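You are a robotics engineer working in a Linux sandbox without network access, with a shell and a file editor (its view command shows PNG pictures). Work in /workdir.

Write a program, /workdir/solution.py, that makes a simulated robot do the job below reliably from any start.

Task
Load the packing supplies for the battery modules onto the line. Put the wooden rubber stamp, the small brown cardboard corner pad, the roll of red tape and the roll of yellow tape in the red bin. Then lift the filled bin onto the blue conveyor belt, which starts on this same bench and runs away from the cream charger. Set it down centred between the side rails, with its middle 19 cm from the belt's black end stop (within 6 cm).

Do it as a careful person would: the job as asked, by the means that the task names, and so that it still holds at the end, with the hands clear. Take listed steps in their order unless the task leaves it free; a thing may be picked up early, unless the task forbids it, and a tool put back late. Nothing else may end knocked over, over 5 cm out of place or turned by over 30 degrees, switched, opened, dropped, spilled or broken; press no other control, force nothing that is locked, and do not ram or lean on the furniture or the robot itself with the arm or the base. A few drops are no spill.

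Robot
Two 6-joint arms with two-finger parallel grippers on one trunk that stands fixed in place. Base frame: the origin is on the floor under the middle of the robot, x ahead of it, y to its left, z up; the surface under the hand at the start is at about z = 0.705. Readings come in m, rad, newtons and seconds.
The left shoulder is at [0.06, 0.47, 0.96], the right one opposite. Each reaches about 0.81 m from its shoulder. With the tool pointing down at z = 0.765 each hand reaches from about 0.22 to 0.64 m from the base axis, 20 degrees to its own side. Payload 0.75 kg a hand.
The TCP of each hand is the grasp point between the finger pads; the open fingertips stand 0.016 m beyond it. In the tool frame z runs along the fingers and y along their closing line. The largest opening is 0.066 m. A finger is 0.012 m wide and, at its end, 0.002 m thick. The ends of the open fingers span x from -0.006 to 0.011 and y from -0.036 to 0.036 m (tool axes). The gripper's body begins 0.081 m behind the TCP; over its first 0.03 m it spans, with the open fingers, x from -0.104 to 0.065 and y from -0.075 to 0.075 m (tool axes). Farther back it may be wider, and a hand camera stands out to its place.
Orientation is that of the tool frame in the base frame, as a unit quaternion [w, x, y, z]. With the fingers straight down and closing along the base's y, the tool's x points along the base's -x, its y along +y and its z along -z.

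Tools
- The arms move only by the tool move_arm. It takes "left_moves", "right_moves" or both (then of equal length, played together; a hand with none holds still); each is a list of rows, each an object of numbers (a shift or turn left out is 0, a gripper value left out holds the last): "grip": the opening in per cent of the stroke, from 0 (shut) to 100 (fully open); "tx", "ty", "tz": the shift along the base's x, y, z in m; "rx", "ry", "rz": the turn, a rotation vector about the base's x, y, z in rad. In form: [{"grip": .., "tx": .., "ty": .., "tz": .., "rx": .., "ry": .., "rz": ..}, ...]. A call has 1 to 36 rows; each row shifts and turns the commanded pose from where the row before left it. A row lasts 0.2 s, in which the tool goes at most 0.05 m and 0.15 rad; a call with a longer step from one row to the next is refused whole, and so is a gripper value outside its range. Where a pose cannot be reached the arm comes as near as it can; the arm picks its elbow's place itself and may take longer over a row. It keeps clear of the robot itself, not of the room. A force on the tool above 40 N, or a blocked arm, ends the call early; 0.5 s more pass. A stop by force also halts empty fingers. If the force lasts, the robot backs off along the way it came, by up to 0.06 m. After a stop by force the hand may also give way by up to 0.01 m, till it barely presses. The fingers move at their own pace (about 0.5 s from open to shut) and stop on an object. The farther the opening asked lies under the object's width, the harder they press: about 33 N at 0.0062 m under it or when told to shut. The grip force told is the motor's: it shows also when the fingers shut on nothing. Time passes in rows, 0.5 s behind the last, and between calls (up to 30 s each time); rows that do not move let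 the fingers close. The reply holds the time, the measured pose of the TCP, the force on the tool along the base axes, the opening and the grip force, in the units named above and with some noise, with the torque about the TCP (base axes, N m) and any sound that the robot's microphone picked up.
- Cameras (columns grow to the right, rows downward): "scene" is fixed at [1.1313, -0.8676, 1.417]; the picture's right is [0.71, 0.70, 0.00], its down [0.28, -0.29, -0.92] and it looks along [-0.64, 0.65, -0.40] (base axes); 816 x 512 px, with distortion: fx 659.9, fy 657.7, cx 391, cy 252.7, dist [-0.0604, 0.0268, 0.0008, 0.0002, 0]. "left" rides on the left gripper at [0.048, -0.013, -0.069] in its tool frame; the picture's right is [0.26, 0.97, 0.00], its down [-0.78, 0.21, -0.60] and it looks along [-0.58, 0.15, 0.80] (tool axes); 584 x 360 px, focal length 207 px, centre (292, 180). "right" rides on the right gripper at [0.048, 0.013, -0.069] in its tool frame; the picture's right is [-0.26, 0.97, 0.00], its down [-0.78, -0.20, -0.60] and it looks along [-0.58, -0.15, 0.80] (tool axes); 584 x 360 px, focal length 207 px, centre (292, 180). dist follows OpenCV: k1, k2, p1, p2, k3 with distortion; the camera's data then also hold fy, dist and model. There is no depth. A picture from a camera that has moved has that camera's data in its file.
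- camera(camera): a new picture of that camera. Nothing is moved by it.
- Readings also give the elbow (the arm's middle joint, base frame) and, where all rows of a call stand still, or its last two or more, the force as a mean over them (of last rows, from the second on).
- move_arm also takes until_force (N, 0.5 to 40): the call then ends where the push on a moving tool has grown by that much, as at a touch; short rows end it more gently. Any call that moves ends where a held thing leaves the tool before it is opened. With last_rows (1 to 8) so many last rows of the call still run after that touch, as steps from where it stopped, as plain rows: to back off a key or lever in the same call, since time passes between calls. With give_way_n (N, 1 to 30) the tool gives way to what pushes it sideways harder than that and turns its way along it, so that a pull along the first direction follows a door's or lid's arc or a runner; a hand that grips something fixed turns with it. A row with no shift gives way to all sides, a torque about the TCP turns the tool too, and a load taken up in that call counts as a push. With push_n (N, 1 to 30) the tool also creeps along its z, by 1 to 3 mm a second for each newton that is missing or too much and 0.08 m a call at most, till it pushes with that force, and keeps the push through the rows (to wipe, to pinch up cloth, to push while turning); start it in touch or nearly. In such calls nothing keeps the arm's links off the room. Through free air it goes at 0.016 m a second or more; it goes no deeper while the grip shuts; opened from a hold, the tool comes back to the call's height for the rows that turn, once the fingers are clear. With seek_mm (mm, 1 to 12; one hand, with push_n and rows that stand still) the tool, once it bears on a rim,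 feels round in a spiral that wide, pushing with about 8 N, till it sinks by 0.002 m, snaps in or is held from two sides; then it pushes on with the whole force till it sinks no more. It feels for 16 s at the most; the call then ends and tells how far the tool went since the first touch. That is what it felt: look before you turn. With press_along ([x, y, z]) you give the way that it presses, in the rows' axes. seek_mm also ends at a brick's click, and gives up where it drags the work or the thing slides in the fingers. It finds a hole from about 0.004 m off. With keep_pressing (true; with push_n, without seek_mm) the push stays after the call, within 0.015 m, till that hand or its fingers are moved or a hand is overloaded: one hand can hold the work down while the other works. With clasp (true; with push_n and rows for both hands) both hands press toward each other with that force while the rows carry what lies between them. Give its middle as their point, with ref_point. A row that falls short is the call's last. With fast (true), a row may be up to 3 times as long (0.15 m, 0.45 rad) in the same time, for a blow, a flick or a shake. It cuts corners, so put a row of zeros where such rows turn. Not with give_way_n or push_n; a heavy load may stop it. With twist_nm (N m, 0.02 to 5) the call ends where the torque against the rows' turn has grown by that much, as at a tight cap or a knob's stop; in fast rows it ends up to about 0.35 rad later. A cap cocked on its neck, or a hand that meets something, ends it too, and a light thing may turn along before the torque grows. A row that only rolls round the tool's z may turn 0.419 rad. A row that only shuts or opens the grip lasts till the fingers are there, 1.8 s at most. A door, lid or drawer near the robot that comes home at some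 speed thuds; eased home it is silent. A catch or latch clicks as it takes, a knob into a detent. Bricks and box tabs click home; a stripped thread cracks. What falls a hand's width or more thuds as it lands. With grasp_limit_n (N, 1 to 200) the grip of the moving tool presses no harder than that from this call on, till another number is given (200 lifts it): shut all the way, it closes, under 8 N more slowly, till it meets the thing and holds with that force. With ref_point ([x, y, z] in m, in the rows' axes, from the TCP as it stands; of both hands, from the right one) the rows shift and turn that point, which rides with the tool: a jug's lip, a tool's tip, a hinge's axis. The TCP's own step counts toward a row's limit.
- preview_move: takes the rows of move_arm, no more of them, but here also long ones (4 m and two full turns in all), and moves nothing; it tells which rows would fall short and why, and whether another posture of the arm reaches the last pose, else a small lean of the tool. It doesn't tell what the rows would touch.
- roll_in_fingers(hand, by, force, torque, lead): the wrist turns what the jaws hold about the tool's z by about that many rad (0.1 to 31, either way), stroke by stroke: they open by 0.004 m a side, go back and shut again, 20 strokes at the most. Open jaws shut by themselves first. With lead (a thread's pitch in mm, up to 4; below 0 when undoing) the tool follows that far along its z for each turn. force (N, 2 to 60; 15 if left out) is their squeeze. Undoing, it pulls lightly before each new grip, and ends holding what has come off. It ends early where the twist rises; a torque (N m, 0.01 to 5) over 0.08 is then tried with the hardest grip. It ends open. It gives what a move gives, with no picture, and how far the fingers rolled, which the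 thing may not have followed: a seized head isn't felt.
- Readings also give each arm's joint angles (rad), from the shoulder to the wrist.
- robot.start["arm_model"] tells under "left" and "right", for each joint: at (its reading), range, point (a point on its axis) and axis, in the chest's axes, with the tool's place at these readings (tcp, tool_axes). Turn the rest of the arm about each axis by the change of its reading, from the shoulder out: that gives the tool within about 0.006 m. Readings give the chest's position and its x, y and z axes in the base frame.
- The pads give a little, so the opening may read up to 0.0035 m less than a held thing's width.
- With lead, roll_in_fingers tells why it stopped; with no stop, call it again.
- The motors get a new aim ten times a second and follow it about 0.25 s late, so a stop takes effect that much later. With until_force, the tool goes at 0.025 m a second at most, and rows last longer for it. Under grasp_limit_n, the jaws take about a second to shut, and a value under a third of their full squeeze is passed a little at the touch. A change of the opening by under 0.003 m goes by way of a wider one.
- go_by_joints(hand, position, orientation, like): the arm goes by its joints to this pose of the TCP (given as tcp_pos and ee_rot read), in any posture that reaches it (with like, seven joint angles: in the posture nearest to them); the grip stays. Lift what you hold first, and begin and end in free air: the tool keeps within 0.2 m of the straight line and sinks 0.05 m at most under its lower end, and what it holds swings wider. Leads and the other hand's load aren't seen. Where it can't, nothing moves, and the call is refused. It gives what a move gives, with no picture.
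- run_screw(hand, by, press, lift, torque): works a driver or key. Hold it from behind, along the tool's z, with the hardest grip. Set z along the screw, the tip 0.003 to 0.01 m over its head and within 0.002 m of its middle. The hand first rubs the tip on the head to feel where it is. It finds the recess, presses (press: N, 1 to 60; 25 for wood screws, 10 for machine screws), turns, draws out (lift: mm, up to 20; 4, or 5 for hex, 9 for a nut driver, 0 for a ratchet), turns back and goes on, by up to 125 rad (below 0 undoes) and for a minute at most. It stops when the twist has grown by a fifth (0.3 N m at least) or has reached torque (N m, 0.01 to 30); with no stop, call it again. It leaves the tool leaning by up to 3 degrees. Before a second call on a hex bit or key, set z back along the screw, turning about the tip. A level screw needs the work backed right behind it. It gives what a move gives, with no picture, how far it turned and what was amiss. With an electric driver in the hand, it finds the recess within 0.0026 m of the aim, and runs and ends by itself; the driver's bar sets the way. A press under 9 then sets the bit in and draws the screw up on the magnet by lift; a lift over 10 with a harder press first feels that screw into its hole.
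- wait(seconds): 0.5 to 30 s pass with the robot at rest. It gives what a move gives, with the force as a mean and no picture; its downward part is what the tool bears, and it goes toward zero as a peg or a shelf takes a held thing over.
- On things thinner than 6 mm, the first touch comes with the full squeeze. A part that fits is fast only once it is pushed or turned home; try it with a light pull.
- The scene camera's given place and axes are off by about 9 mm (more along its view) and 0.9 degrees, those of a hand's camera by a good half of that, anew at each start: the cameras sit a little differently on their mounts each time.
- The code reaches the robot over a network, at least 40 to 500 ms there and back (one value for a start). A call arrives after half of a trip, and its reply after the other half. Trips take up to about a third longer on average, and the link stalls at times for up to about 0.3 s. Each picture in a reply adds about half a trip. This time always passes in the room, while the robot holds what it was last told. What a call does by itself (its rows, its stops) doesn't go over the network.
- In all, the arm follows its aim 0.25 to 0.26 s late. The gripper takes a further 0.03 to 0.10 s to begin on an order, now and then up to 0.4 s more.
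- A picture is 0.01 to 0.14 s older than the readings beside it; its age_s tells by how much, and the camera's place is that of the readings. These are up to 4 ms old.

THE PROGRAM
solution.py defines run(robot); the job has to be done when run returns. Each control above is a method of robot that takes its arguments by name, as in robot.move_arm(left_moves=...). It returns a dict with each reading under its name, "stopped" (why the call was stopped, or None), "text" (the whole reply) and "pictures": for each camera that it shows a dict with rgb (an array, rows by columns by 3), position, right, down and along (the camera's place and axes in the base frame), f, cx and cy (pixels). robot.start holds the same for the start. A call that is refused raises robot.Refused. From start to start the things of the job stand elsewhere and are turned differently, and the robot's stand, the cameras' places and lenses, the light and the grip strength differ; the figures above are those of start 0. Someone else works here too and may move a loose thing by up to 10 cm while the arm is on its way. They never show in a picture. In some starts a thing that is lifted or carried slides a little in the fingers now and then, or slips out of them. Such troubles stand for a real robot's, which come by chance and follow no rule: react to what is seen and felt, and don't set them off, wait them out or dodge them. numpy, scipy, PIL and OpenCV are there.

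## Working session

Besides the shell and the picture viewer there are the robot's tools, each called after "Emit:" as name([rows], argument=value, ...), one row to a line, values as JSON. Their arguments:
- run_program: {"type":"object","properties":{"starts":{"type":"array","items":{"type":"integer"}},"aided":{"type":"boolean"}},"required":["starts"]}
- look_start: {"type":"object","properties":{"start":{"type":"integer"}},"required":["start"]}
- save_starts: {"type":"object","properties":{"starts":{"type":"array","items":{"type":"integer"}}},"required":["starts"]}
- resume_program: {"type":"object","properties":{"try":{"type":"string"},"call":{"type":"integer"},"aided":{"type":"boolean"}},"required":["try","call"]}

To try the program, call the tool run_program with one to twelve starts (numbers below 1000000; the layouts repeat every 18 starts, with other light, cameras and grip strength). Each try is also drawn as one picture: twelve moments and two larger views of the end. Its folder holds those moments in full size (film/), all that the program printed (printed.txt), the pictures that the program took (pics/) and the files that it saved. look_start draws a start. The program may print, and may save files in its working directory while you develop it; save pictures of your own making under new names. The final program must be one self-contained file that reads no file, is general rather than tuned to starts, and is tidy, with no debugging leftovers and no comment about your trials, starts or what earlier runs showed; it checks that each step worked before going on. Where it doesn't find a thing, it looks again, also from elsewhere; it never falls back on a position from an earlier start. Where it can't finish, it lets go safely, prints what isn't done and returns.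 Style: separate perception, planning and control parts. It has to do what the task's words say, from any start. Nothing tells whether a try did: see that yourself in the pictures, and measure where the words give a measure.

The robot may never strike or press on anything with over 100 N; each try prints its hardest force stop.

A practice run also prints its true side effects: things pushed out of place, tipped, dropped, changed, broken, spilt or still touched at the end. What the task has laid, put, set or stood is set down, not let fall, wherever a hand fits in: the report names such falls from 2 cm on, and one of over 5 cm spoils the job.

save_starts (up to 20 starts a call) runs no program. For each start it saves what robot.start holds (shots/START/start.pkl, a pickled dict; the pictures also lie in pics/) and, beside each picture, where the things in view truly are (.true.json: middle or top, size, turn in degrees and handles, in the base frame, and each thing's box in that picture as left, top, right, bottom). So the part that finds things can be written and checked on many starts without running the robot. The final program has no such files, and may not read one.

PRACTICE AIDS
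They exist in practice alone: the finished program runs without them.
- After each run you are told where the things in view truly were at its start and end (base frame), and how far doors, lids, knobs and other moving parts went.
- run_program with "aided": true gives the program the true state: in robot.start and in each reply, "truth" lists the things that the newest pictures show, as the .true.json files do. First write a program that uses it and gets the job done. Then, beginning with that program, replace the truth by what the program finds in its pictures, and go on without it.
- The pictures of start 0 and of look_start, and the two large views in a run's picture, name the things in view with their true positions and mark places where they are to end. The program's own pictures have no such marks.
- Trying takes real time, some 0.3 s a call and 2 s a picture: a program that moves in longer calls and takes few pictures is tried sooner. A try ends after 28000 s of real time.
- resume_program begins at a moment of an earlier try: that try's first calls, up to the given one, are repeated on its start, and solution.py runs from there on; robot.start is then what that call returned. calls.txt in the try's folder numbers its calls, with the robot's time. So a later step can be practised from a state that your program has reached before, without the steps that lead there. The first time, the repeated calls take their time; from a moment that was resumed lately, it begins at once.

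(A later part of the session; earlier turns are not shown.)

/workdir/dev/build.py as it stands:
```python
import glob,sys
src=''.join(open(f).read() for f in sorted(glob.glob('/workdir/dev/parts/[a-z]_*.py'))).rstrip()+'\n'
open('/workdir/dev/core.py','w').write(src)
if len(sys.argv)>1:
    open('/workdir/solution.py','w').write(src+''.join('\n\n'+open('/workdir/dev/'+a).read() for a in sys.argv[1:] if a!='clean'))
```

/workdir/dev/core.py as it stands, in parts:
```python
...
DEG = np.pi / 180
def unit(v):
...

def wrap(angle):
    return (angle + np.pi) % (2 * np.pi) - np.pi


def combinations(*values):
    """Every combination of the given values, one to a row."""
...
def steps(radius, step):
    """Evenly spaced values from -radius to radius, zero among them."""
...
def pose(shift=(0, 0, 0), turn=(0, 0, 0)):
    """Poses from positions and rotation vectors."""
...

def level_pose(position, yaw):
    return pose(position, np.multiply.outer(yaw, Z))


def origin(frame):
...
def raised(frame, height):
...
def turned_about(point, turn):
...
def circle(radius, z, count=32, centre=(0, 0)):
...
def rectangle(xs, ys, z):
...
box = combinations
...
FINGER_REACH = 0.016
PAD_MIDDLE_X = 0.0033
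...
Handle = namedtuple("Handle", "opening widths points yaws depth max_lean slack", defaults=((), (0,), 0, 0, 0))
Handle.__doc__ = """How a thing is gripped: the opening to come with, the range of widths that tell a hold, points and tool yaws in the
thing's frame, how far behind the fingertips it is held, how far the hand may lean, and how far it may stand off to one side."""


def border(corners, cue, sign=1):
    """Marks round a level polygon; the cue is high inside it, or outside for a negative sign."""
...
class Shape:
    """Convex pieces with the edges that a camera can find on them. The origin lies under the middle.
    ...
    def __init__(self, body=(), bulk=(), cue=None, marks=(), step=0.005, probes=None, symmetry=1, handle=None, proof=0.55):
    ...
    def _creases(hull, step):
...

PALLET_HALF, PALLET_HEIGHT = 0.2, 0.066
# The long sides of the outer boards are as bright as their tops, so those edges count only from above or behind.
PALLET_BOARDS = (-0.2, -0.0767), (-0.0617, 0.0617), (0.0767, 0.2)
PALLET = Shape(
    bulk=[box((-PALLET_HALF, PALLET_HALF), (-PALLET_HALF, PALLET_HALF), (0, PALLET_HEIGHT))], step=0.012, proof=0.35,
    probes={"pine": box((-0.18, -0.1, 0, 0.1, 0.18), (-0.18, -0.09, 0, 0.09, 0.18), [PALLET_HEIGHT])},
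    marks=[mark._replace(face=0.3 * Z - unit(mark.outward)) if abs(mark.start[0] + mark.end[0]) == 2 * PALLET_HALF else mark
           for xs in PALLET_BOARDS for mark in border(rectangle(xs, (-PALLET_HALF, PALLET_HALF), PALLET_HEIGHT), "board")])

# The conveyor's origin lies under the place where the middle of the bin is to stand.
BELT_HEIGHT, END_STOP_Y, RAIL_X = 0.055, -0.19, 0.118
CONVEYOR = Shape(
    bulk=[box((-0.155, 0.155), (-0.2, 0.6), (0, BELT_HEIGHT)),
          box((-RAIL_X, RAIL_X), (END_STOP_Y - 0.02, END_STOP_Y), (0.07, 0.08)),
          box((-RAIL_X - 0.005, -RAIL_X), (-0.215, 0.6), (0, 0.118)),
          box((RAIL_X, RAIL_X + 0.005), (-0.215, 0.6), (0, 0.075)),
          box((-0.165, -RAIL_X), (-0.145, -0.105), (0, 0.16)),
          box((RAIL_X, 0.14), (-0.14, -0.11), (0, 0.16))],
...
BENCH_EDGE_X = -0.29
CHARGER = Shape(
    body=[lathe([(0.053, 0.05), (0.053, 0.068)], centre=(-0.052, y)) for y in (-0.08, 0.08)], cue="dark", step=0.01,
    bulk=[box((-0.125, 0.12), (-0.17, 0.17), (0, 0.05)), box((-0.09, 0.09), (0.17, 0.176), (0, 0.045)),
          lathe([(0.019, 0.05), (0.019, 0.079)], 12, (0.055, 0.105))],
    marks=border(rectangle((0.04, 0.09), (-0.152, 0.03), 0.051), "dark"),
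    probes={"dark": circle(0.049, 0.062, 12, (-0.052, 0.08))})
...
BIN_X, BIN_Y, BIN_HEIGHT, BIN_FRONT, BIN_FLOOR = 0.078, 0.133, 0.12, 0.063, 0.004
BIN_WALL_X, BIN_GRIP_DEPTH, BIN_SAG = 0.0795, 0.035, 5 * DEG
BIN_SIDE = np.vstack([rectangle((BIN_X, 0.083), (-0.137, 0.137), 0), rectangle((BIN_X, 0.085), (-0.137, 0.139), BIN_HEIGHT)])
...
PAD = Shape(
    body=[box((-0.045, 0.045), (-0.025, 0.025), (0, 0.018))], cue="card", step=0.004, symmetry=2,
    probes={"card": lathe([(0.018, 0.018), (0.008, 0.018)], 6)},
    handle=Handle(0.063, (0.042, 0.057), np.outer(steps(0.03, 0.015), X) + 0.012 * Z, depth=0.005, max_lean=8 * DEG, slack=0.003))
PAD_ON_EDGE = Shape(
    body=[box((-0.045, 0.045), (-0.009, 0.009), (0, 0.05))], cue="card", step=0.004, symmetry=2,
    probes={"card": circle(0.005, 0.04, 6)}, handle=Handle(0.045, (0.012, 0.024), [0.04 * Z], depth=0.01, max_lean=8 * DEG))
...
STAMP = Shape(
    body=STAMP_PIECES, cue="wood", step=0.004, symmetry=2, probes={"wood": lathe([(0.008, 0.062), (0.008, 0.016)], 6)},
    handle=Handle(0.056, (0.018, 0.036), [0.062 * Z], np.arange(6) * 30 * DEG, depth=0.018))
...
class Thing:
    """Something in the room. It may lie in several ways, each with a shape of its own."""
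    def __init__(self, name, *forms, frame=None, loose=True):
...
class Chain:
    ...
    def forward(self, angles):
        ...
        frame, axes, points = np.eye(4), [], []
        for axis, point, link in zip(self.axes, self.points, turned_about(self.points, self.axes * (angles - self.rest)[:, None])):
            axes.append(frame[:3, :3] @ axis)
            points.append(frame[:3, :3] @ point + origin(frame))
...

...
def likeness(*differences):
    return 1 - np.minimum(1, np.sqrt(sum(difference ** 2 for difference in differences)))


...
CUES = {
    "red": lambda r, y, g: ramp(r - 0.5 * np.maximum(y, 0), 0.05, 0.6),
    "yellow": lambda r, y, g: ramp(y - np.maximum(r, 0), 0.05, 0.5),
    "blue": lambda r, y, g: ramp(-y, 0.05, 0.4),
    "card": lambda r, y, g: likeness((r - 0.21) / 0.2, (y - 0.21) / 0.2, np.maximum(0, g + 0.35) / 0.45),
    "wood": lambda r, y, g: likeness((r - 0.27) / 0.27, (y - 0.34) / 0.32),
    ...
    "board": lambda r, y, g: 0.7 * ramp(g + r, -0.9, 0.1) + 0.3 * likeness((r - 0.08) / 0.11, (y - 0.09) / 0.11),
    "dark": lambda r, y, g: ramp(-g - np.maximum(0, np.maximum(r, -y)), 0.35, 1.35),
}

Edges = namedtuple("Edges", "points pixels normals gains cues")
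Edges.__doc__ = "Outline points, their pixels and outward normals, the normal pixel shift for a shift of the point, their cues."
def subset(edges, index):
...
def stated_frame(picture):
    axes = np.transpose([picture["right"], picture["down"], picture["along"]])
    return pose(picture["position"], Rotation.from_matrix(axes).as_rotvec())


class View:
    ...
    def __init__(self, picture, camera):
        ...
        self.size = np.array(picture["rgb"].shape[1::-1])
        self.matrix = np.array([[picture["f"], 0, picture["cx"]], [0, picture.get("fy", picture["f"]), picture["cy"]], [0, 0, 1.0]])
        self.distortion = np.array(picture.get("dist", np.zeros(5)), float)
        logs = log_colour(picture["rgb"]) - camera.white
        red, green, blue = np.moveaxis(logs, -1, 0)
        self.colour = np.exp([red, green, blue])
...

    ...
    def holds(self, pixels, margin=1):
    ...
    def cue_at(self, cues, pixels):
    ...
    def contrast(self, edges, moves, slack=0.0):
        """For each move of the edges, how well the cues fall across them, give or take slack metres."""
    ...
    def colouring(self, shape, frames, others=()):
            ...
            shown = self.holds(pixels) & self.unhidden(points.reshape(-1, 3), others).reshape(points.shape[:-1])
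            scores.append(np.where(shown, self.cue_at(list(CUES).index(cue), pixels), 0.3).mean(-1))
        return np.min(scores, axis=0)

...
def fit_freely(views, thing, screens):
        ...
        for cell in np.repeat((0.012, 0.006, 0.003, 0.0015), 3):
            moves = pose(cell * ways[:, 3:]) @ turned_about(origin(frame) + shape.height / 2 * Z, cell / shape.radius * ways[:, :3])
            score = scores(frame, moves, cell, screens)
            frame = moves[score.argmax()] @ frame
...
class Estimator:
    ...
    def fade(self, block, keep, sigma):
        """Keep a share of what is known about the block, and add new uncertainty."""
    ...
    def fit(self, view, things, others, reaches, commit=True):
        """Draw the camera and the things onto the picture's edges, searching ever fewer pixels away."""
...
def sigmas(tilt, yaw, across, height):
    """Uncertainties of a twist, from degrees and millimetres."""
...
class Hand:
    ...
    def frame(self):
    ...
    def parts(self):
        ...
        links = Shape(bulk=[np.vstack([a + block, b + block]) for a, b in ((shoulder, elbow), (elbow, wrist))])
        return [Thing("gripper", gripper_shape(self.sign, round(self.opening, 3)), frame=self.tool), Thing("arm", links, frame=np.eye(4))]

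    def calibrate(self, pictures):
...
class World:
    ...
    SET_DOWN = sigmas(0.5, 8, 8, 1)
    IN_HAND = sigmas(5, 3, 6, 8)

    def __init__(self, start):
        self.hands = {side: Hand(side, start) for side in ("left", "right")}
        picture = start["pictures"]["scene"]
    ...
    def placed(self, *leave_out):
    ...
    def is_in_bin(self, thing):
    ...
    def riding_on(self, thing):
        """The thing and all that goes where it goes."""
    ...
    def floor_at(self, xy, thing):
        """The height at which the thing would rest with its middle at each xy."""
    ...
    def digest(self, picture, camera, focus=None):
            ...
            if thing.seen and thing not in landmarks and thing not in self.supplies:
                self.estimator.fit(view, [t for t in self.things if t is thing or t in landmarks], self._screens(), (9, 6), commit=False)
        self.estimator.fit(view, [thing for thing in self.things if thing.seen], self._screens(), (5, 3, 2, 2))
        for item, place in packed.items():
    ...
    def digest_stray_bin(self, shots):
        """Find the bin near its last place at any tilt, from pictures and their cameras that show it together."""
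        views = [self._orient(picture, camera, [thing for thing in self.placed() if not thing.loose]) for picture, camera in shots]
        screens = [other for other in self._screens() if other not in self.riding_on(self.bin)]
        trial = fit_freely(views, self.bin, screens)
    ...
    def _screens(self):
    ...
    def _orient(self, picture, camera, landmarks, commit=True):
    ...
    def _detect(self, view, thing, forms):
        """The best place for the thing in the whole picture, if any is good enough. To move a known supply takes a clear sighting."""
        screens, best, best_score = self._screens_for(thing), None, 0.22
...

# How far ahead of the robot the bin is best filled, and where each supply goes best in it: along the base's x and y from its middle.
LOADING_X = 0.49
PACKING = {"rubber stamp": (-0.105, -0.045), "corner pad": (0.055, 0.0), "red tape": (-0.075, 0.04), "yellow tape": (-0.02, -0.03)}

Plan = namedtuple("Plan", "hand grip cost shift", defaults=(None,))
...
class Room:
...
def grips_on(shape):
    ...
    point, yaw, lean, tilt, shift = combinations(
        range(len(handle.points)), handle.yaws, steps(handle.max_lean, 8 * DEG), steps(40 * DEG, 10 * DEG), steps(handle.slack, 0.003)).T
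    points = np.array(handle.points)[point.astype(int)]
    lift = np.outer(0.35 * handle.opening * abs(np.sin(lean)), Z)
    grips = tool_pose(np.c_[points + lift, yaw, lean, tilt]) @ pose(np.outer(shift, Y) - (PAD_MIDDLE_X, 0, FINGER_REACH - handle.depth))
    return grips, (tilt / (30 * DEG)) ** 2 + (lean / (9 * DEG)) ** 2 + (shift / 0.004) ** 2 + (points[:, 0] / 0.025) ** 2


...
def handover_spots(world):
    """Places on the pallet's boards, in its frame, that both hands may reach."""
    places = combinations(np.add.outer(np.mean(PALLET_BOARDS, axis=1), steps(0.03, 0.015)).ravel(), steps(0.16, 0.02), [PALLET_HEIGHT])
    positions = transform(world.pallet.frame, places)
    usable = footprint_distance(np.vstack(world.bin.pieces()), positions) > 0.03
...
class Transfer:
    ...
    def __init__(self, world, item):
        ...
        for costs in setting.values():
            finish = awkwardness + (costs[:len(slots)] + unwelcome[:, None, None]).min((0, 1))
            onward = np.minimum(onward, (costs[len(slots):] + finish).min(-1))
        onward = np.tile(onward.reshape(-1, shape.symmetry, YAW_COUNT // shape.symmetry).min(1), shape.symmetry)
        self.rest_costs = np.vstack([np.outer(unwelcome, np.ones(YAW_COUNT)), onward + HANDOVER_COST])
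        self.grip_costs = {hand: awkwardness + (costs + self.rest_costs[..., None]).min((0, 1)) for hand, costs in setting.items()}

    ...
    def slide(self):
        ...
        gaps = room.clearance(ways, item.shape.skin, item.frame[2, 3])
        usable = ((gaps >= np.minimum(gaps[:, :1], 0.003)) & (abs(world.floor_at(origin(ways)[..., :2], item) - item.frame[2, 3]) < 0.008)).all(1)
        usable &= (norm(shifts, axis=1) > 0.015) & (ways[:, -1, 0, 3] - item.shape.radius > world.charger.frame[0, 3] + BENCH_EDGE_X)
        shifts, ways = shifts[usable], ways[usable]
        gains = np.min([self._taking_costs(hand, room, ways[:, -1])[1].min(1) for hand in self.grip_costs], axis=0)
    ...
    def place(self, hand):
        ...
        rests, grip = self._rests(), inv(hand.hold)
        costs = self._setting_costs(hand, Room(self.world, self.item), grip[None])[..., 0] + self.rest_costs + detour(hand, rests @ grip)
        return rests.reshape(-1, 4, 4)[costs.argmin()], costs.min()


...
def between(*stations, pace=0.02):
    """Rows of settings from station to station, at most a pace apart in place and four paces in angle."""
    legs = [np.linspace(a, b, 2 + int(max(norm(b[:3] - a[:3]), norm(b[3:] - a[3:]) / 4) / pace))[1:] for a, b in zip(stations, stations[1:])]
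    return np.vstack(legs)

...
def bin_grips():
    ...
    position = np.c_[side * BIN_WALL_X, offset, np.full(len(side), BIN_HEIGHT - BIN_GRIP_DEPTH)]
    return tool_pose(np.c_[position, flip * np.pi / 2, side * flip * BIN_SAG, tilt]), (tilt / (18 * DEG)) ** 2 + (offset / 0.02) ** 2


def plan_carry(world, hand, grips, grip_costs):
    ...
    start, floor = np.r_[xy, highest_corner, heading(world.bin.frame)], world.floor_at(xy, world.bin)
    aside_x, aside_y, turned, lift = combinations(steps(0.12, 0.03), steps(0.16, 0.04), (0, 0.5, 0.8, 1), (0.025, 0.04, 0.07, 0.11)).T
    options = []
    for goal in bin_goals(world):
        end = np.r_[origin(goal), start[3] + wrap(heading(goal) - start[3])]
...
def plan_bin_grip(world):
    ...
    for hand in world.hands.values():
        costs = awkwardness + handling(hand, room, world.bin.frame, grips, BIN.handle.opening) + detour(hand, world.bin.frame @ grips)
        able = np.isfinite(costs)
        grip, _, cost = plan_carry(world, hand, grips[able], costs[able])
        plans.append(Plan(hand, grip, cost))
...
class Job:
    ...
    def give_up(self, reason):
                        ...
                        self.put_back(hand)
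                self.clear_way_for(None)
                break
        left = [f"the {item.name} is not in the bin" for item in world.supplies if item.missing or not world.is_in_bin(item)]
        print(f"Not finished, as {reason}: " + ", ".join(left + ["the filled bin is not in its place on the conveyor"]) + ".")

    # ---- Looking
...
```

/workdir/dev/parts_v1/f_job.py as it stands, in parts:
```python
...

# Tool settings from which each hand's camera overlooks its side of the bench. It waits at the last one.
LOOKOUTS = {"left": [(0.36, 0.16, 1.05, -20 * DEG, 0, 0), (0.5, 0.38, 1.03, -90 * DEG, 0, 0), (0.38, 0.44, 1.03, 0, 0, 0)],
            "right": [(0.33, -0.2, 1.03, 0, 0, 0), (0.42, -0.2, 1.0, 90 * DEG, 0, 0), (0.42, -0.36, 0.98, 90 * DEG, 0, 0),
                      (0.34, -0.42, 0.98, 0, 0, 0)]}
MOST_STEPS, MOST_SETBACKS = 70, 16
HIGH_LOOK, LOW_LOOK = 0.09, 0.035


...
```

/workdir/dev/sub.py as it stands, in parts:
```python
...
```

```bash
cd /workdir/dev; awk 'length($0)>120 && length($0)<=130{print FILENAME":"FNR": "$0}' parts/*.py | sed 's#parts/##'
```

```text
b_models.py:19: thing's frame, how far behind the fingertips it is held, how far the hand may lean, and how far it may stand off to one side."""
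b_models.py:31:     `probes` are points that show a cue at any yaw that the thing may have; `symmetry` counts the yaws at which it looks alike;
b_models.py:35:     def __init__(self, body=(), bulk=(), cue=None, marks=(), step=0.005, probes=None, symmetry=1, handle=None, proof=0.55):
b_models.py:42:         self.creases = np.array([row for hull in hulls[:len(body)] for row in self._creases(hull, step)]).reshape(-1, 4, 3)
b_models.py:44:         self.marks = np.array([(p, unit(np.subtract(m.end, m.start)), m.face, m.outward) for p, m in dots]).reshape(-1, 4, 3)
b_models.py:68:     marks=[mark._replace(face=0.3 * Z - unit(mark.outward)) if abs(mark.start[0] + mark.end[0]) == 2 * PALLET_HALF else mark
b_models.py:69:            for xs in PALLET_BOARDS for mark in border(rectangle(xs, (-PALLET_HALF, PALLET_HALF), PALLET_HEIGHT), "board")])
b_models.py:87:     probes={"blue": box((-0.05, 0, 0.05), (-0.13, -0.08, 0), [BELT_HEIGHT]), "dark": box(steps(0.08, 0.02), [-0.2], [0.08])})
b_models.py:101: BIN_SIDE = np.vstack([rectangle((BIN_X, 0.083), (-0.137, 0.137), 0), rectangle((BIN_X, 0.085), (-0.137, 0.139), BIN_HEIGHT)])
b_models.py:104:           np.vstack([rectangle((-0.083, 0.083), (BIN_Y, 0.137), 0), rectangle((-0.085, 0.085), (BIN_Y, 0.139), BIN_HEIGHT)]),
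b_models.py:112:     handle=Handle(0.063, (0.042, 0.057), np.outer(steps(0.03, 0.015), X) + 0.012 * Z, depth=0.005, max_lean=8 * DEG, slack=0.003))
b_models.py:115:     probes={"card": circle(0.005, 0.04, 6)}, handle=Handle(0.045, (0.012, 0.024), [0.04 * Z], depth=0.01, max_lean=8 * DEG))
b_models.py:129:     return Shape(body=[piece + neck for piece in pieces], cue="wood", step=0.004, probes={"wood": circle(0.004, neck[2], 6)},
b_models.py:141:         body=[roll], cue=colour, step=0.006, symmetry=24, marks=border(circle(0.019, 0.019), colour, -1), probes={colour: ring},
b_models.py:142:         handle=Handle(0.036, (0.007, 0.022), np.outer((-0.0245, 0.0245), Y) + 0.011 * Z, depth=0.006, max_lean=16 * DEG))
b_models.py:152:     tip = np.vstack([rectangle((-0.0015, 0.0085), (0, 0.0025), FINGER_REACH), rectangle((-0.022, 0.021), (0.005, 0.026), -0.04)])
b_models.py:153:     root = np.vstack([rectangle((-0.022, 0.024), (0.004, 0.026), -0.035), rectangle((-0.026, 0.028), (0.002, 0.03), -0.081)])
b_models.py:223:         self.tool = pose(np.add(model["tcp"], chest), Rotation.from_matrix(np.transpose(model["tool_axes"])).as_rotvec())
c_perception.py:26: Edges.__doc__ = "Outline points, their pixels and outward normals, the normal pixel shift for a shift of the point, their cues."
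c_perception.py:78:             x, y = x * scale + 2 * p1 * x * y + p2 * (r2 + 2 * x * x), y * scale + p1 * (r2 + 2 * y * y) + 2 * p2 * x * y
c_perception.py:105:         cues = np.array([list(CUES).index(cue) for cue in [shape.cue] * len(creases) + list(shape.mark_cues[shown])], int)
c_perception.py:126:         return subset(Edges(points, pixels, normals * np.sign(gains), across * abs(gains), cues), keep), keep.sum() / total
c_perception.py:404:             if not other.loose or (thing in self.supplies and not other.missing and (other is self.bin or other.shape.is_flat)):
c_perception.py:507:             self.estimator.fade(thing, 1, sigmas(0.02, 0.7, 1.2, 0.1) if thing.loose else sigmas(0.005, 0.03, 0.2, 0.02))
c_perception.py:533:             trial = self._search(view, thing, thing.shape, thing.frame, 0.024, 24 * DEG if thing.loose else 0, self._screens())[1]
c_perception.py:568:                     if score > best_score and colouring > 0.42 and agreed > least_agreement and shown * agreed > shape.proof:
c_perception.py:600:                 scores = view.contrast(edges, pose(shifts), 0.7 * cell) - 0.3 * norm(shifts, axis=1) - loyalty * abs(yaw)
d_planning.py:18: Plan.__doc__ = "Which hand takes a thing, the tool's pose in the thing's frame, the cost, and how far the thing is slid if it is."
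d_planning.py:97:             self.field[part] = np.minimum(self.field[part], np.where(above > 0, np.hypot(np.maximum(beside, 0), above), beside))
d_planning.py:107:             gaps.append(self.field.ravel()[np.ravel_multi_index(np.moveaxis(cells, -1, 0), self.field.shape, mode="clip")].min(1))
d_planning.py:134:     return grips, (tilt / (30 * DEG)) ** 2 + (lean / (9 * DEG)) ** 2 + (shift / 0.004) ** 2 + (points[:, 0] / 0.025) ** 2
d_planning.py:139:     piles = [origin(inv(world.bin.frame) @ other.frame) + other.shape.height * Z for other in world.riding_on(world.bin)[1:]
d_planning.py:194:         return grips, handling(hand, room, frames, grips, shape.handle.opening) + np.tile(self.grip_costs[hand], shape.symmetry)
d_planning.py:252:         if room.clearance(within_reach(hand, tool_pose(between(first, first, last, pace=0.01))), skin).min() > TRAVEL_GAP:
d_planning.py:258:     """A pose over the grip to look from. It is lower for a hand so tilted that its camera would lose sight of the place."""
d_planning.py:319:         for way, grip in zip(*np.unravel_index(np.argsort(costs, axis=None)[:min(400, np.isfinite(costs).sum())], costs.shape)):
e_control.py:11:     """Brings the grippers to true poses in spite of the joints' friction, and feeds readings and pictures to the world."""
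f_job.py:6: # Tool settings from which each hand's camera overlooks its side of the bench, and at which an idle hand is out of the way.
f_job.py:7: LOOKOUTS = {"left": [(0.36, 0.16, 1.05, -20 * DEG, 0, 0), (0.5, 0.38, 1.03, -90 * DEG, 0, 0), (0.38, 0.44, 1.03, 0, 0, 0)],
f_job.py:8:             "right": [(0.33, -0.2, 1.03, 0, 0, 0), (0.42, -0.2, 1.0, 90 * DEG, 0, 0), (0.42, -0.36, 0.98, 90 * DEG, 0, 0),
f_job.py:89:         left = [f"the {item.name} is not in the bin" for item in world.supplies if item.missing or not world.is_in_bin(item)]
f_job.py:90:         print(f"Not finished, as {reason}: " + ", ".join(left + ["the filled bin is not in its place on the conveyor"]) + ".")
f_job.py:142:         return self.world.bin_is_full and bin_is_at_goal(self.world) and not any(thing.missing for thing in self.world.things)
f_job.py:238:             above = within_reach(hand, raised(rest @ inv(hand.hold), BIN_HEIGHT + TRAVEL_GAP if in_bin else 0.05)[None])[0]
f_job.py:278:         """Lower the held thing till it stands, and let go. A stop just short of the place means that it stands already."""
```

```bash
cd /workdir/dev; export OMP_NUM_THREADS=1; cp core.py core_before.py
cat > tidy1.py <<'E'
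from sub import sub
# ---- models
sub('m','''Handle.__doc__ = """How a thing is gripped: the opening to come with, the range of widths that tell a hold, points and tool yaws in the
thing's frame, how far behind the fingertips it is held, how far the hand may lean, and how far it may stand off to one side."""''',
'''Handle.__doc__ = """How a thing is gripped: the opening to come with, the range of widths that tell a hold,
points and tool yaws in the thing's frame, how far behind the fingertips it is held, how far the hand may lean,
and how far it may stand off to one side."""''')
sub('m','''    `probes` are points that show a cue at any yaw that the thing may have; `symmetry` counts the yaws at which it looks alike;
    `proof` is the share of the outline that a picture must show for the shape to count as found.''',
'''    `probes` are points that show a cue at any yaw that the thing may have.
    `symmetry` counts the yaws at which it looks alike.
    `proof` is the share of the outline that a picture must show for the shape to count as found.''')
sub('m','''    def __init__(self, body=(), bulk=(), cue=None, marks=(), step=0.005, probes=None, symmetry=1, handle=None, proof=0.55):''',
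'''    def __init__(self, body=(), bulk=(), cue=None, marks=(), step=0.005, probes=None, symmetry=1, handle=None,
                 proof=0.55):''')
sub('m','''        self.creases = np.array([row for hull in hulls[:len(body)] for row in self._creases(hull, step)]).reshape(-1, 4, 3)
''','''        self.creases = np.reshape([row for hull in hulls[:len(body)] for row in self._creases(hull, step)], (-1, 4, 3))
''')
sub('m','''        self.marks = np.array([(p, unit(np.subtract(m.end, m.start)), m.face, m.outward) for p, m in dots]).reshape(-1, 4, 3)
''','''        self.marks = np.reshape([(point, unit(np.subtract(mark.end, mark.start)), mark.face, mark.outward)
                                 for point, mark in dots], (-1, 4, 3))
''')
sub('m','''PALLET_HALF, PALLET_HEIGHT = 0.2, 0.066
# The long sides of the outer boards are as bright as their tops, so those edges count only from above or behind.
PALLET_BOARDS = (-0.2, -0.0767), (-0.0617, 0.0617), (0.0767, 0.2)
PALLET = Shape(
    bulk=[box((-PALLET_HALF, PALLET_HALF), (-PALLET_HALF, PALLET_HALF), (0, PALLET_HEIGHT))], step=0.012, proof=0.35,
    probes={"pine": box((-0.18, -0.1, 0, 0.1, 0.18), (-0.18, -0.09, 0, 0.09, 0.18), [PALLET_HEIGHT])},
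    marks=[mark._replace(face=0.3 * Z - unit(mark.outward)) if abs(mark.start[0] + mark.end[0]) == 2 * PALLET_HALF else mark
           for xs in PALLET_BOARDS for mark in border(rectangle(xs, (-PALLET_HALF, PALLET_HALF), PALLET_HEIGHT), "board")])
''','''PALLET_HALF, PALLET_HEIGHT = 0.2, 0.066
PALLET_BOARDS = (-0.2, -0.0767), (-0.0617, 0.0617), (0.0767, 0.2)


def board_edges():
    """The long sides of the outer boards are as bright as their tops, so those edges count from above or behind."""
    for xs in PALLET_BOARDS:
        for mark in border(rectangle(xs, (-PALLET_HALF, PALLET_HALF), PALLET_HEIGHT), "board"):
            outermost = abs(mark.start[0] + mark.end[0]) == 2 * PALLET_HALF
            yield mark._replace(face=0.3 * Z - unit(mark.outward)) if outermost else mark


PALLET = Shape(
    bulk=[box((-PALLET_HALF, PALLET_HALF), (-PALLET_HALF, PALLET_HALF), (0, PALLET_HEIGHT))],
    marks=board_edges(), step=0.012, proof=0.35,
    probes={"pine": box((-0.18, -0.1, 0, 0.1, 0.18), (-0.18, -0.09, 0, 0.09, 0.18), [PALLET_HEIGHT])})
''')
sub('m','''[BELT_HEIGHT]), "dark": box(steps''','''[BELT_HEIGHT]),
            "dark": box(steps''')
sub('m','''BIN_SIDE = np.vstack([rectangle((BIN_X, 0.083), (-0.137, 0.137), 0), rectangle((BIN_X, 0.085), (-0.137, 0.139), BIN_HEIGHT)])
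BIN = Shape(
    body=[BIN_SIDE, BIN_SIDE * (-1, 1, 1),
          np.vstack([rectangle((-0.083, 0.083), (BIN_Y, 0.137), 0), rectangle((-0.085, 0.085), (BIN_Y, 0.139), BIN_HEIGHT)]),
''','''BIN_SIDE = np.vstack([rectangle((BIN_X, 0.083), (-0.137, 0.137), 0),
                      rectangle((BIN_X, 0.085), (-0.137, 0.139), BIN_HEIGHT)])
BIN_BACK = np.vstack([rectangle((-0.083, 0.083), (BIN_Y, 0.137), 0),
                      rectangle((-0.085, 0.085), (BIN_Y, 0.139), BIN_HEIGHT)])
BIN = Shape(
    body=[BIN_SIDE, BIN_SIDE * (-1, 1, 1), BIN_BACK,
''')
sub('m','''+ 0.012 * Z, depth=0.005, max_lean''','''+ 0.012 * Z,
                  depth=0.005, max_lean''')
sub('m','''circle(0.005, 0.04, 6)}, handle=''','''circle(0.005, 0.04, 6)},
    handle=''')
sub('m','''    return Shape(body=[piece + neck for piece in pieces], cue="wood", step=0.004, probes={"wood": circle(0.004, neck[2], 6)},
                 handle=''','''    return Shape(
        body=[piece + neck for piece in pieces], cue="wood", step=0.004, probes={"wood": circle(0.004, neck[2], 6)},
        handle=''')
sub('m','''        body=[roll], cue=colour, step=0.006, symmetry=24, marks=border(circle(0.019, 0.019), colour, -1), probes={colour: ring},
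        handle=Handle(0.036, (0.007, 0.022), np.outer((-0.0245, 0.0245), Y) + 0.011 * Z, depth=0.006, max_lean=16 * DEG))''',
'''        body=[roll], cue=colour, step=0.006, symmetry=24, probes={colour: ring},
        marks=border(circle(0.019, 0.019), colour, -1),
        handle=Handle(0.036, (0.007, 0.022), np.outer((-0.0245, 0.0245), Y) + 0.011 * Z,
                      depth=0.006, max_lean=16 * DEG))''')
sub('m','''(0, 0.0025), FINGER_REACH), rectangle((-0.022, 0.021)''','''(0, 0.0025), FINGER_REACH),
                     rectangle((-0.022, 0.021)''')
sub('m','''(0.004, 0.026), -0.035), rectangle(''','''(0.004, 0.026), -0.035),
                      rectangle(''')
sub('m','''        self.tool = pose(np.add(model["tcp"], chest), Rotation.from_matrix(np.transpose(model["tool_axes"])).as_rotvec())
''','''        self.tool = pose_from_axes(np.add(model["tcp"], chest), model["tool_axes"])
''')
sub('g','''def level_pose(''','''def pose_from_axes(position, axes):
    return pose(position, Rotation.from_matrix(np.transpose(axes)).as_rotvec())


def level_pose(''')
sub('p','''    axes = np.transpose([picture["right"], picture["down"], picture["along"]])
    return pose(picture["position"], Rotation.from_matrix(axes).as_rotvec())
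''','''    return pose_from_axes(picture["position"], [picture["right"], picture["down"], picture["along"]])
''')
sub('m','''        for axis, point, link in zip(self.axes, self.points, turned_about(self.points, self.axes * (angles - self.rest)[:, None])):
''','''        links = turned_about(self.points, self.axes * (angles - self.rest)[:, None])
        for axis, point, link in zip(self.axes, self.points, links):
''')
# ---- perception
sub('p','''Edges.__doc__ = "Outline points, their pixels and outward normals, the normal pixel shift for a shift of the point, their cues."''',
'''Edges.__doc__ = """Outline points, their pixels, their outward normals in the picture, how far a shift of each point
moves its pixel along that normal, and their cues."""''')
sub('p','''        self.matrix = np.array([[picture["f"], 0, picture["cx"]], [0, picture.get("fy", picture["f"]), picture["cy"]], [0, 0, 1.0]])
''','''        self.matrix = np.array([[picture["f"], 0, picture["cx"]],
                                [0, picture.get("fy", picture["f"]), picture["cy"]],
                                [0, 0, 1.0]])
''')
sub('p','''            x, y = x * scale + 2 * p1 * x * y + p2 * (r2 + 2 * x * x), y * scale + p1 * (r2 + 2 * y * y) + 2 * p2 * x * y
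''','''            x, y = (x * scale + 2 * p1 * x * y + p2 * (r2 + 2 * x * x),
                    y * scale + p1 * (r2 + 2 * y * y) + 2 * p2 * x * y)
''')
sub('p','''        cues = np.array([list(CUES).index(cue) for cue in [shape.cue] * len(creases) + list(shape.mark_cues[shown])], int)
''','''        cues = np.array([CUE_INDEX[cue] for cue in [shape.cue] * len(creases) + list(shape.mark_cues[shown])], int)
''')
sub('p','''self.cue_at(list(CUES).index(cue), pixels)''','''self.cue_at(CUE_INDEX[cue], pixels)''')
sub('p','''0.35, 1.35),
}
''','''0.35, 1.35),
}
CUE_INDEX = {cue: index for index, cue in enumerate(CUES)}
''')
sub('p','''        return subset(Edges(points, pixels, normals * np.sign(gains), across * abs(gains), cues), keep), keep.sum() / total
''','''        edges = Edges(points, pixels, normals * np.sign(gains), across * abs(gains), cues)
        return subset(edges, keep), keep.sum() / total
''')
sub('p','''            moves = pose(cell * ways[:, 3:]) @ turned_about(origin(frame) + shape.height / 2 * Z, cell / shape.radius * ways[:, :3])
''','''            turns = turned_about(origin(frame) + shape.height / 2 * Z, cell / shape.radius * ways[:, :3])
            moves = pose(cell * ways[:, 3:]) @ turns
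''')
sub('p','''frame=self.tool), Thing("arm"''','''frame=self.tool),
                Thing("arm"''')
sub('p','''            if not other.loose or (thing in self.supplies and not other.missing and (other is self.bin or other.shape.is_flat)):
''','''            bears_supplies = not other.missing and (other is self.bin or other.shape.is_flat)
            if not other.loose or (bears_supplies and thing in self.supplies):
''')
sub('p','''                self.estimator.fit(view, [t for t in self.things if t is thing or t in landmarks], self._screens(), (9, 6), commit=False)
''','''                fitted = [other for other in self.things if other is thing or other in landmarks]
                self.estimator.fit(view, fitted, self._screens(), (9, 6), commit=False)
''')
sub('p','''        views = [self._orient(picture, camera, [thing for thing in self.placed() if not thing.loose]) for picture, camera in shots]
''','''        fixtures = [thing for thing in self.placed() if not thing.loose]
        views = [self._orient(picture, camera, fixtures) for picture, camera in shots]
''')
sub('p','''            self.estimator.fade(thing, 1, sigmas(0.02, 0.7, 1.2, 0.1) if thing.loose else sigmas(0.005, 0.03, 0.2, 0.02))
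''','''            self.estimator.fade(thing, 1, self.LOOSE_CREEP if thing.loose else self.FIXED_CREEP)
''')
sub('p','''    IN_HAND = sigmas(5, 3, 6, 8)
''','''    IN_HAND = sigmas(5, 3, 6, 8)
    LOOSE_CREEP = sigmas(0.02, 0.7, 1.2, 0.1)
    FIXED_CREEP = sigmas(0.005, 0.03, 0.2, 0.02)
''')
sub('p','''            trial = self._search(view, thing, thing.shape, thing.frame, 0.024, 24 * DEG if thing.loose else 0, self._screens())[1]
''','''            spread = 24 * DEG if thing.loose else 0
            _, trial = self._search(view, thing, thing.shape, thing.frame, 0.024, spread, self._screens())
''')
sub('p','''        """The best place for the thing in the whole picture, if any is good enough. To move a known supply takes a clear sighting."""''',
'''        """The best place for the thing in the whole picture, if any; a known supply moves only on a clear sighting."""''')
sub('p','''                    if score > best_score and colouring > 0.42 and agreed > least_agreement and shown * agreed > shape.proof:
''','''                    credible = colouring > 0.42 and agreed > least_agreement and shown * agreed > shape.proof
                    if credible and score > best_score:
''')
sub('p','''                scores = view.contrast(edges, pose(shifts), 0.7 * cell) - 0.3 * norm(shifts, axis=1) - loyalty * abs(yaw)
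''','''                scores = view.contrast(edges, pose(shifts), 0.7 * cell)
                scores = scores - 0.3 * norm(shifts, axis=1) - loyalty * abs(yaw)
''')
# ---- planning
sub('l','''# How far ahead of the robot the bin is best filled, and where each supply goes best in it: along the base's x and y from its middle.
LOADING_X = 0.49
PACKING = {"rubber stamp": (-0.105, -0.045), "corner pad": (0.055, 0.0), "red tape": (-0.075, 0.04), "yellow tape": (-0.02, -0.03)}
''','''# How far ahead of the robot the bin is best filled: both hands reach into it there.
LOADING_X = 0.49
# Where each supply goes best in the bin, along the base's x and y from its middle.
PACKING = {"rubber stamp": (-0.105, -0.045), "corner pad": (0.055, 0.0),
           "red tape": (-0.075, 0.04), "yellow tape": (-0.02, -0.03)}
''')
sub('l','''Plan.__doc__ = "Which hand takes a thing, the tool's pose in the thing's frame, the cost, and how far the thing is slid if it is."''',
'''Plan.__doc__ = "The hand for a thing, the tool's pose in the thing's frame, the cost, and any slide of the thing."''')
sub('l','''            self.field[part] = np.minimum(self.field[part], np.where(above > 0, np.hypot(np.maximum(beside, 0), above), beside))
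''','''            distance = np.where(above > 0, np.hypot(np.maximum(beside, 0), above), beside)
            self.field[part] = np.minimum(self.field[part], distance)
''')
sub('l','''            gaps.append(self.field.ravel()[np.ravel_multi_index(np.moveaxis(cells, -1, 0), self.field.shape, mode="clip")].min(1))
''','''            index = np.ravel_multi_index(np.moveaxis(cells, -1, 0), self.field.shape, mode="clip")
            gaps.append(self.field.ravel()[index].min(1))
''')
sub('l','''        range(len(handle.points)), handle.yaws, steps(handle.max_lean, 8 * DEG), steps(40 * DEG, 10 * DEG), steps(handle.slack, 0.003)).T
''','''        range(len(handle.points)), handle.yaws, steps(handle.max_lean, 8 * DEG), steps(40 * DEG, 10 * DEG),
        steps(handle.slack, 0.003)).T
''')
sub('l','''    grips = tool_pose(np.c_[points + lift, yaw, lean, tilt]) @ pose(np.outer(shift, Y) - (PAD_MIDDLE_X, 0, FINGER_REACH - handle.depth))
    return grips, (tilt / (30 * DEG)) ** 2 + (lean / (9 * DEG)) ** 2 + (shift / 0.004) ** 2 + (points[:, 0] / 0.025) ** 2
''','''    to_tcp = pose(np.outer(shift, Y) - (PAD_MIDDLE_X, 0, FINGER_REACH - handle.depth))
    awkwardness = squares(tilt / (30 * DEG), lean / (9 * DEG), shift / 0.004, points[:, 0] / 0.025)
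    return tool_pose(np.c_[points + lift, yaw, lean, tilt]) @ to_tcp, awkwardness
''')
sub('g','''def wrap(''','''def squares(*values):
    return sum(value ** 2 for value in values)


def wrap(''')
sub('p','''np.sqrt(sum(difference ** 2 for difference in differences))''','''np.sqrt(squares(*differences))''')
sub('l','''+ other.shape.height * Z for other in world.riding_on(world.bin)[1:]
             if other is not item''','''+ other.shape.height * Z
             for other in world.riding_on(world.bin)[1:] if other is not item''')
sub('l','''    places = combinations(np.add.outer(np.mean(PALLET_BOARDS, axis=1), steps(0.03, 0.015)).ravel(), steps(0.16, 0.02), [PALLET_HEIGHT])
''','''    xs = np.add.outer(np.mean(PALLET_BOARDS, axis=1), steps(0.03, 0.015)).ravel()
    places = combinations(xs, steps(0.16, 0.02), [PALLET_HEIGHT])
''')
sub('l''','''.min((0, 1)) for hand, costs in setting.items()}''','''.min((0, 1))
                           for hand, costs in setting.items()}''')
sub('l','''        return grips, handling(hand, room, frames, grips, shape.handle.opening) + np.tile(self.grip_costs[hand], shape.symmetry)
''','''        afterwards = np.tile(self.grip_costs[hand], shape.symmetry)
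        return grips, handling(hand, room, frames, grips, shape.handle.opening) + afterwards
''')
sub('l','''        usable = ((gaps >= np.minimum(gaps[:, :1], 0.003)) & (abs(world.floor_at(origin(ways)[..., :2], item) - item.frame[2, 3]) < 0.008)).all(1)
        usable &= (norm(shifts, axis=1) > 0.015) & (ways[:, -1, 0, 3] - item.shape.radius > world.charger.frame[0, 3] + BENCH_EDGE_X)
''','''        free = (gaps >= np.minimum(gaps[:, :1], 0.003)).all(1)
        even = (abs(world.floor_at(origin(ways)[..., :2], item) - item.frame[2, 3]) < 0.008).all(1)
        on_bench = ways[:, -1, 0, 3] - item.shape.radius > world.charger.frame[0, 3] + BENCH_EDGE_X
        usable = free & even & on_bench & (norm(shifts, axis=1) > 0.015)
''')
sub('l','''        costs = self._setting_costs(hand, Room(self.world, self.item), grip[None])[..., 0] + self.rest_costs + detour(hand, rests @ grip)
''','''        costs = self._setting_costs(hand, Room(self.world, self.item), grip[None])[..., 0]
        costs = costs + self.rest_costs + detour(hand, rests @ grip)
''')
sub('l','''/ pace))[1:] for a, b in zip(stations, stations[1:])]''','''/ pace))[1:]
            for a, b in zip(stations, stations[1:])]''')
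sub('l','''        if room.clearance(within_reach(hand, tool_pose(between(first, first, last, pace=0.01))), skin).min() > TRAVEL_GAP:
''','''        crossing = within_reach(hand, tool_pose(between(first, first, last, pace=0.01)))
        if room.clearance(crossing, skin).min() > TRAVEL_GAP:
''')
sub('l','''    """A pose over the grip to look from. It is lower for a hand so tilted that its camera would lose sight of the place."""''',
'''    """A pose over the grip to look from; lower for a hand so tilted that its camera would lose sight of the place."""''')
sub('l','''    return tool_pose(np.c_[position, flip * np.pi / 2, side * flip * BIN_SAG, tilt]), (tilt / (18 * DEG)) ** 2 + (offset / 0.02) ** 2
''','''    grips = tool_pose(np.c_[position, flip * np.pi / 2, side * flip * BIN_SAG, tilt])
    return grips, squares(tilt / (18 * DEG), offset / 0.02)
''')
sub('l','''    aside_x, aside_y, turned, lift = combinations(steps(0.12, 0.03), steps(0.16, 0.04), (0, 0.5, 0.8, 1), (0.025, 0.04, 0.07, 0.11)).T
''','''    aside_x, aside_y, turned, lift = combinations(
        steps(0.12, 0.03), steps(0.16, 0.04), (0, 0.5, 0.8, 1), (0.025, 0.04, 0.07, 0.11)).T
''')
sub('l','''        for way, grip in zip(*np.unravel_index(np.argsort(costs, axis=None)[:min(400, np.isfinite(costs).sum())], costs.shape)):
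''','''        ranking = np.argsort(costs, axis=None)[:min(400, np.isfinite(costs).sum())]
        for way, grip in zip(*np.unravel_index(ranking, costs.shape)):
''')
sub('l','''        costs = awkwardness + handling(hand, room, world.bin.frame, grips, BIN.handle.opening) + detour(hand, world.bin.frame @ grips)
''','''        costs = awkwardness + handling(hand, room, world.bin.frame, grips, BIN.handle.opening)
        costs += detour(hand, world.bin.frame @ grips)
''')
# ---- control and job
sub('c','''    """Brings the grippers to true poses in spite of the joints' friction, and feeds readings and pictures to the world."""''',
'''    """Brings the grippers to true poses against the joints' friction, and feeds readings and pictures to the world."""''')
sub('j','''# Tool settings from which each hand's camera overlooks its side of the bench, and at which an idle hand is out of the way.
LOOKOUTS = {"left": [(0.36, 0.16, 1.05, -20 * DEG, 0, 0), (0.5, 0.38, 1.03, -90 * DEG, 0, 0), (0.38, 0.44, 1.03, 0, 0, 0)],
            "right": [(0.33, -0.2, 1.03, 0, 0, 0), (0.42, -0.2, 1.0, 90 * DEG, 0, 0), (0.42, -0.36, 0.98, 90 * DEG, 0, 0),
                      (0.34, -0.42, 0.98, 0, 0, 0)]}
''','''# Tool settings from which each hand's camera overlooks its side of the bench.
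LOOKOUTS = {"left": [(0.36, 0.16, 1.05, -20 * DEG, 0, 0), (0.5, 0.38, 1.03, -90 * DEG, 0, 0),
                     (0.38, 0.44, 1.03, 0, 0, 0)],
            "right": [(0.33, -0.2, 1.03, 0, 0, 0), (0.42, -0.2, 1.0, 90 * DEG, 0, 0),
                      (0.42, -0.36, 0.98, 90 * DEG, 0, 0), (0.34, -0.42, 0.98, 0, 0, 0)]}
# Tool settings at which an idle hand is out of the way.
''')
sub('j','''        left = [f"the {item.name} is not in the bin" for item in world.supplies if item.missing or not world.is_in_bin(item)]
        print(f"Not finished, as {reason}: " + ", ".join(left + ["the filled bin is not in its place on the conveyor"]) + ".")
''','''        undone = [f"the {item.name} is not in the bin"
                  for item in world.supplies if item.missing or not world.is_in_bin(item)]
        undone.append("the filled bin is not in its place on the conveyor")
        print(f"Not finished, as {reason}: {', '.join(undone)}.")
''')
sub('j','''        self.clear_way_for(None)
        self.driver.look(self.world.hands["left"], self.world.bin)
        self.driver.overlook(self.world.bin)
        return self.world.bin_is_full and bin_is_at_goal(self.world) and not any(thing.missing for thing in self.world.things)
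''','''        """With the hands clear, look whether the job holds."""
        world, driver = self.world, self.driver
        self.clear_way_for(None)
        driver.look(world.hands["left"], world.bin)
        driver.overlook(world.bin)
        return world.bin_is_full and bin_is_at_goal(world) and not any(thing.missing for thing in world.things)
''')
sub('j','''            above = within_reach(hand, raised(rest @ inv(hand.hold), BIN_HEIGHT + TRAVEL_GAP if in_bin else 0.05)[None])[0]
''','''            height = BIN_HEIGHT + TRAVEL_GAP if in_bin else 0.05
            above = within_reach(hand, raised(rest @ inv(hand.hold), height)[None])[0]
''')
sub('j','''        """Lower the held thing till it stands, and let go. A stop just short of the place means that it stands already."""''',
'''        """Lower the held thing till it stands, and let go. A stop just short of the place means that it stands."""''')
E
python tidy1.py; python build.py; awk 'length($0)>120{print FILENAME":"FNR": "$0}' parts/*.py; python - <<'E'
import core,core_before as b,numpy as np
for n in 'PALLET CONVEYOR CHARGER BIN PAD PAD_ON_EDGE STAMP'.split():
    A,B=getattr(core,n),getattr(b,n); assert all(np.array_equal(getattr(A,k),getattr(B,k)) for k in('creases','marks','mark_cues','skin')),n
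print('ok')
E
cat rp.py
```

```text
ok
"""replay a run with the code that it ran; snapshot the world after given calls"""
import pickle,sys,copy,numpy as np,cv2
from tools import sheet,layout
class Done(BaseException): pass
class Fake:
    class Refused(Exception): pass
    def __init__(s,log,stop): s.log=log; s.i=0; s.start=log[0][2]; s.stop=stop
    def __getattr__(s,n):
        def f(**k):
            s.i+=1
            if s.i>s.stop: raise Done()
            if s.log[s.i][0]!=n: print('DIVERGED at',s.i,n,s.log[s.i][0]); raise Done()
            return s.log[s.i][2]
        return f
def load(run,s,own=True):
    d=f'/workdir/runs/{int(run):03d}_start{s}/'; G={}
    exec(open(d+'solution.py').read() if own else open('/workdir/dev/core.py').read()+'\n'+open('/workdir/dev/harness.py').read(),G)
    G['_TRUE'].update(layout(s)); G['_print']=lambda *a:None
    return G,pickle.load(open(d+'log.pkl','rb'))
def overlay(G,w,pic,cam,things=None,box=None,scale=3,wire=()):
    v=G['View'](pic,cam); im=cv2.resize(pic['rgb'],None,fx=scale,fy=scale,interpolation=cv2.INTER_CUBIC); allq=[]
    for t in things or w.placed():
        e=v.outline(t,w._screens())[0]
        if not len(e.points): continue
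        ok=v.match(e,3)[1]; allq.append(e.pixels)
        for p,o in zip(e.pixels,ok): cv2.circle(im,tuple(np.round(((p+.5)*scale-.5)*8).astype(int)),10,[(255,0,255),(0,255,0)][int(o)],-1,shift=3)
    for t in wire:
        q=v.project(G['transform'](t.frame,t.shape.creases[:,0]))
        for p in q[v.holds(q)]: cv2.circle(im,tuple(np.round(((p+.5)*scale-.5)*8).astype(int)),8,(0,220,255),-1,shift=3)
    if box=='auto' and allq:
        q=np.vstack(allq); box=(*np.maximum(q.min(0)-25,0),*(q.max(0)+25))
    if box and box!='auto': x0,y0,x1,y1=(int(b*scale) for b in box); im=im[y0:y1,x0:x1]
    return im
def play(run,s,hooks,own=True):
    G,log=load(run,s,own); old=G['World'].digest
    def dig(w,pic,cam,focus=None):
        r=old(w,pic,cam,focus); i=len(G['_LOG'])-1
        if i in hooks: hooks[i](G,w,pic,cam)
        return r
    G['World'].digest=dig
    j=G['Job'](G['_Rob'](Fake(log,max(hooks))))
    try: j.do()
    except Done: pass
    return G,j,log
```

```bash
cd /workdir/dev; export OMP_NUM_THREADS=1; cp -r parts parts_v4; python build.py harness.py; python -c "import ast;ast.parse(open('/workdir/solution.py').read())"
```

```text
(no output)
```

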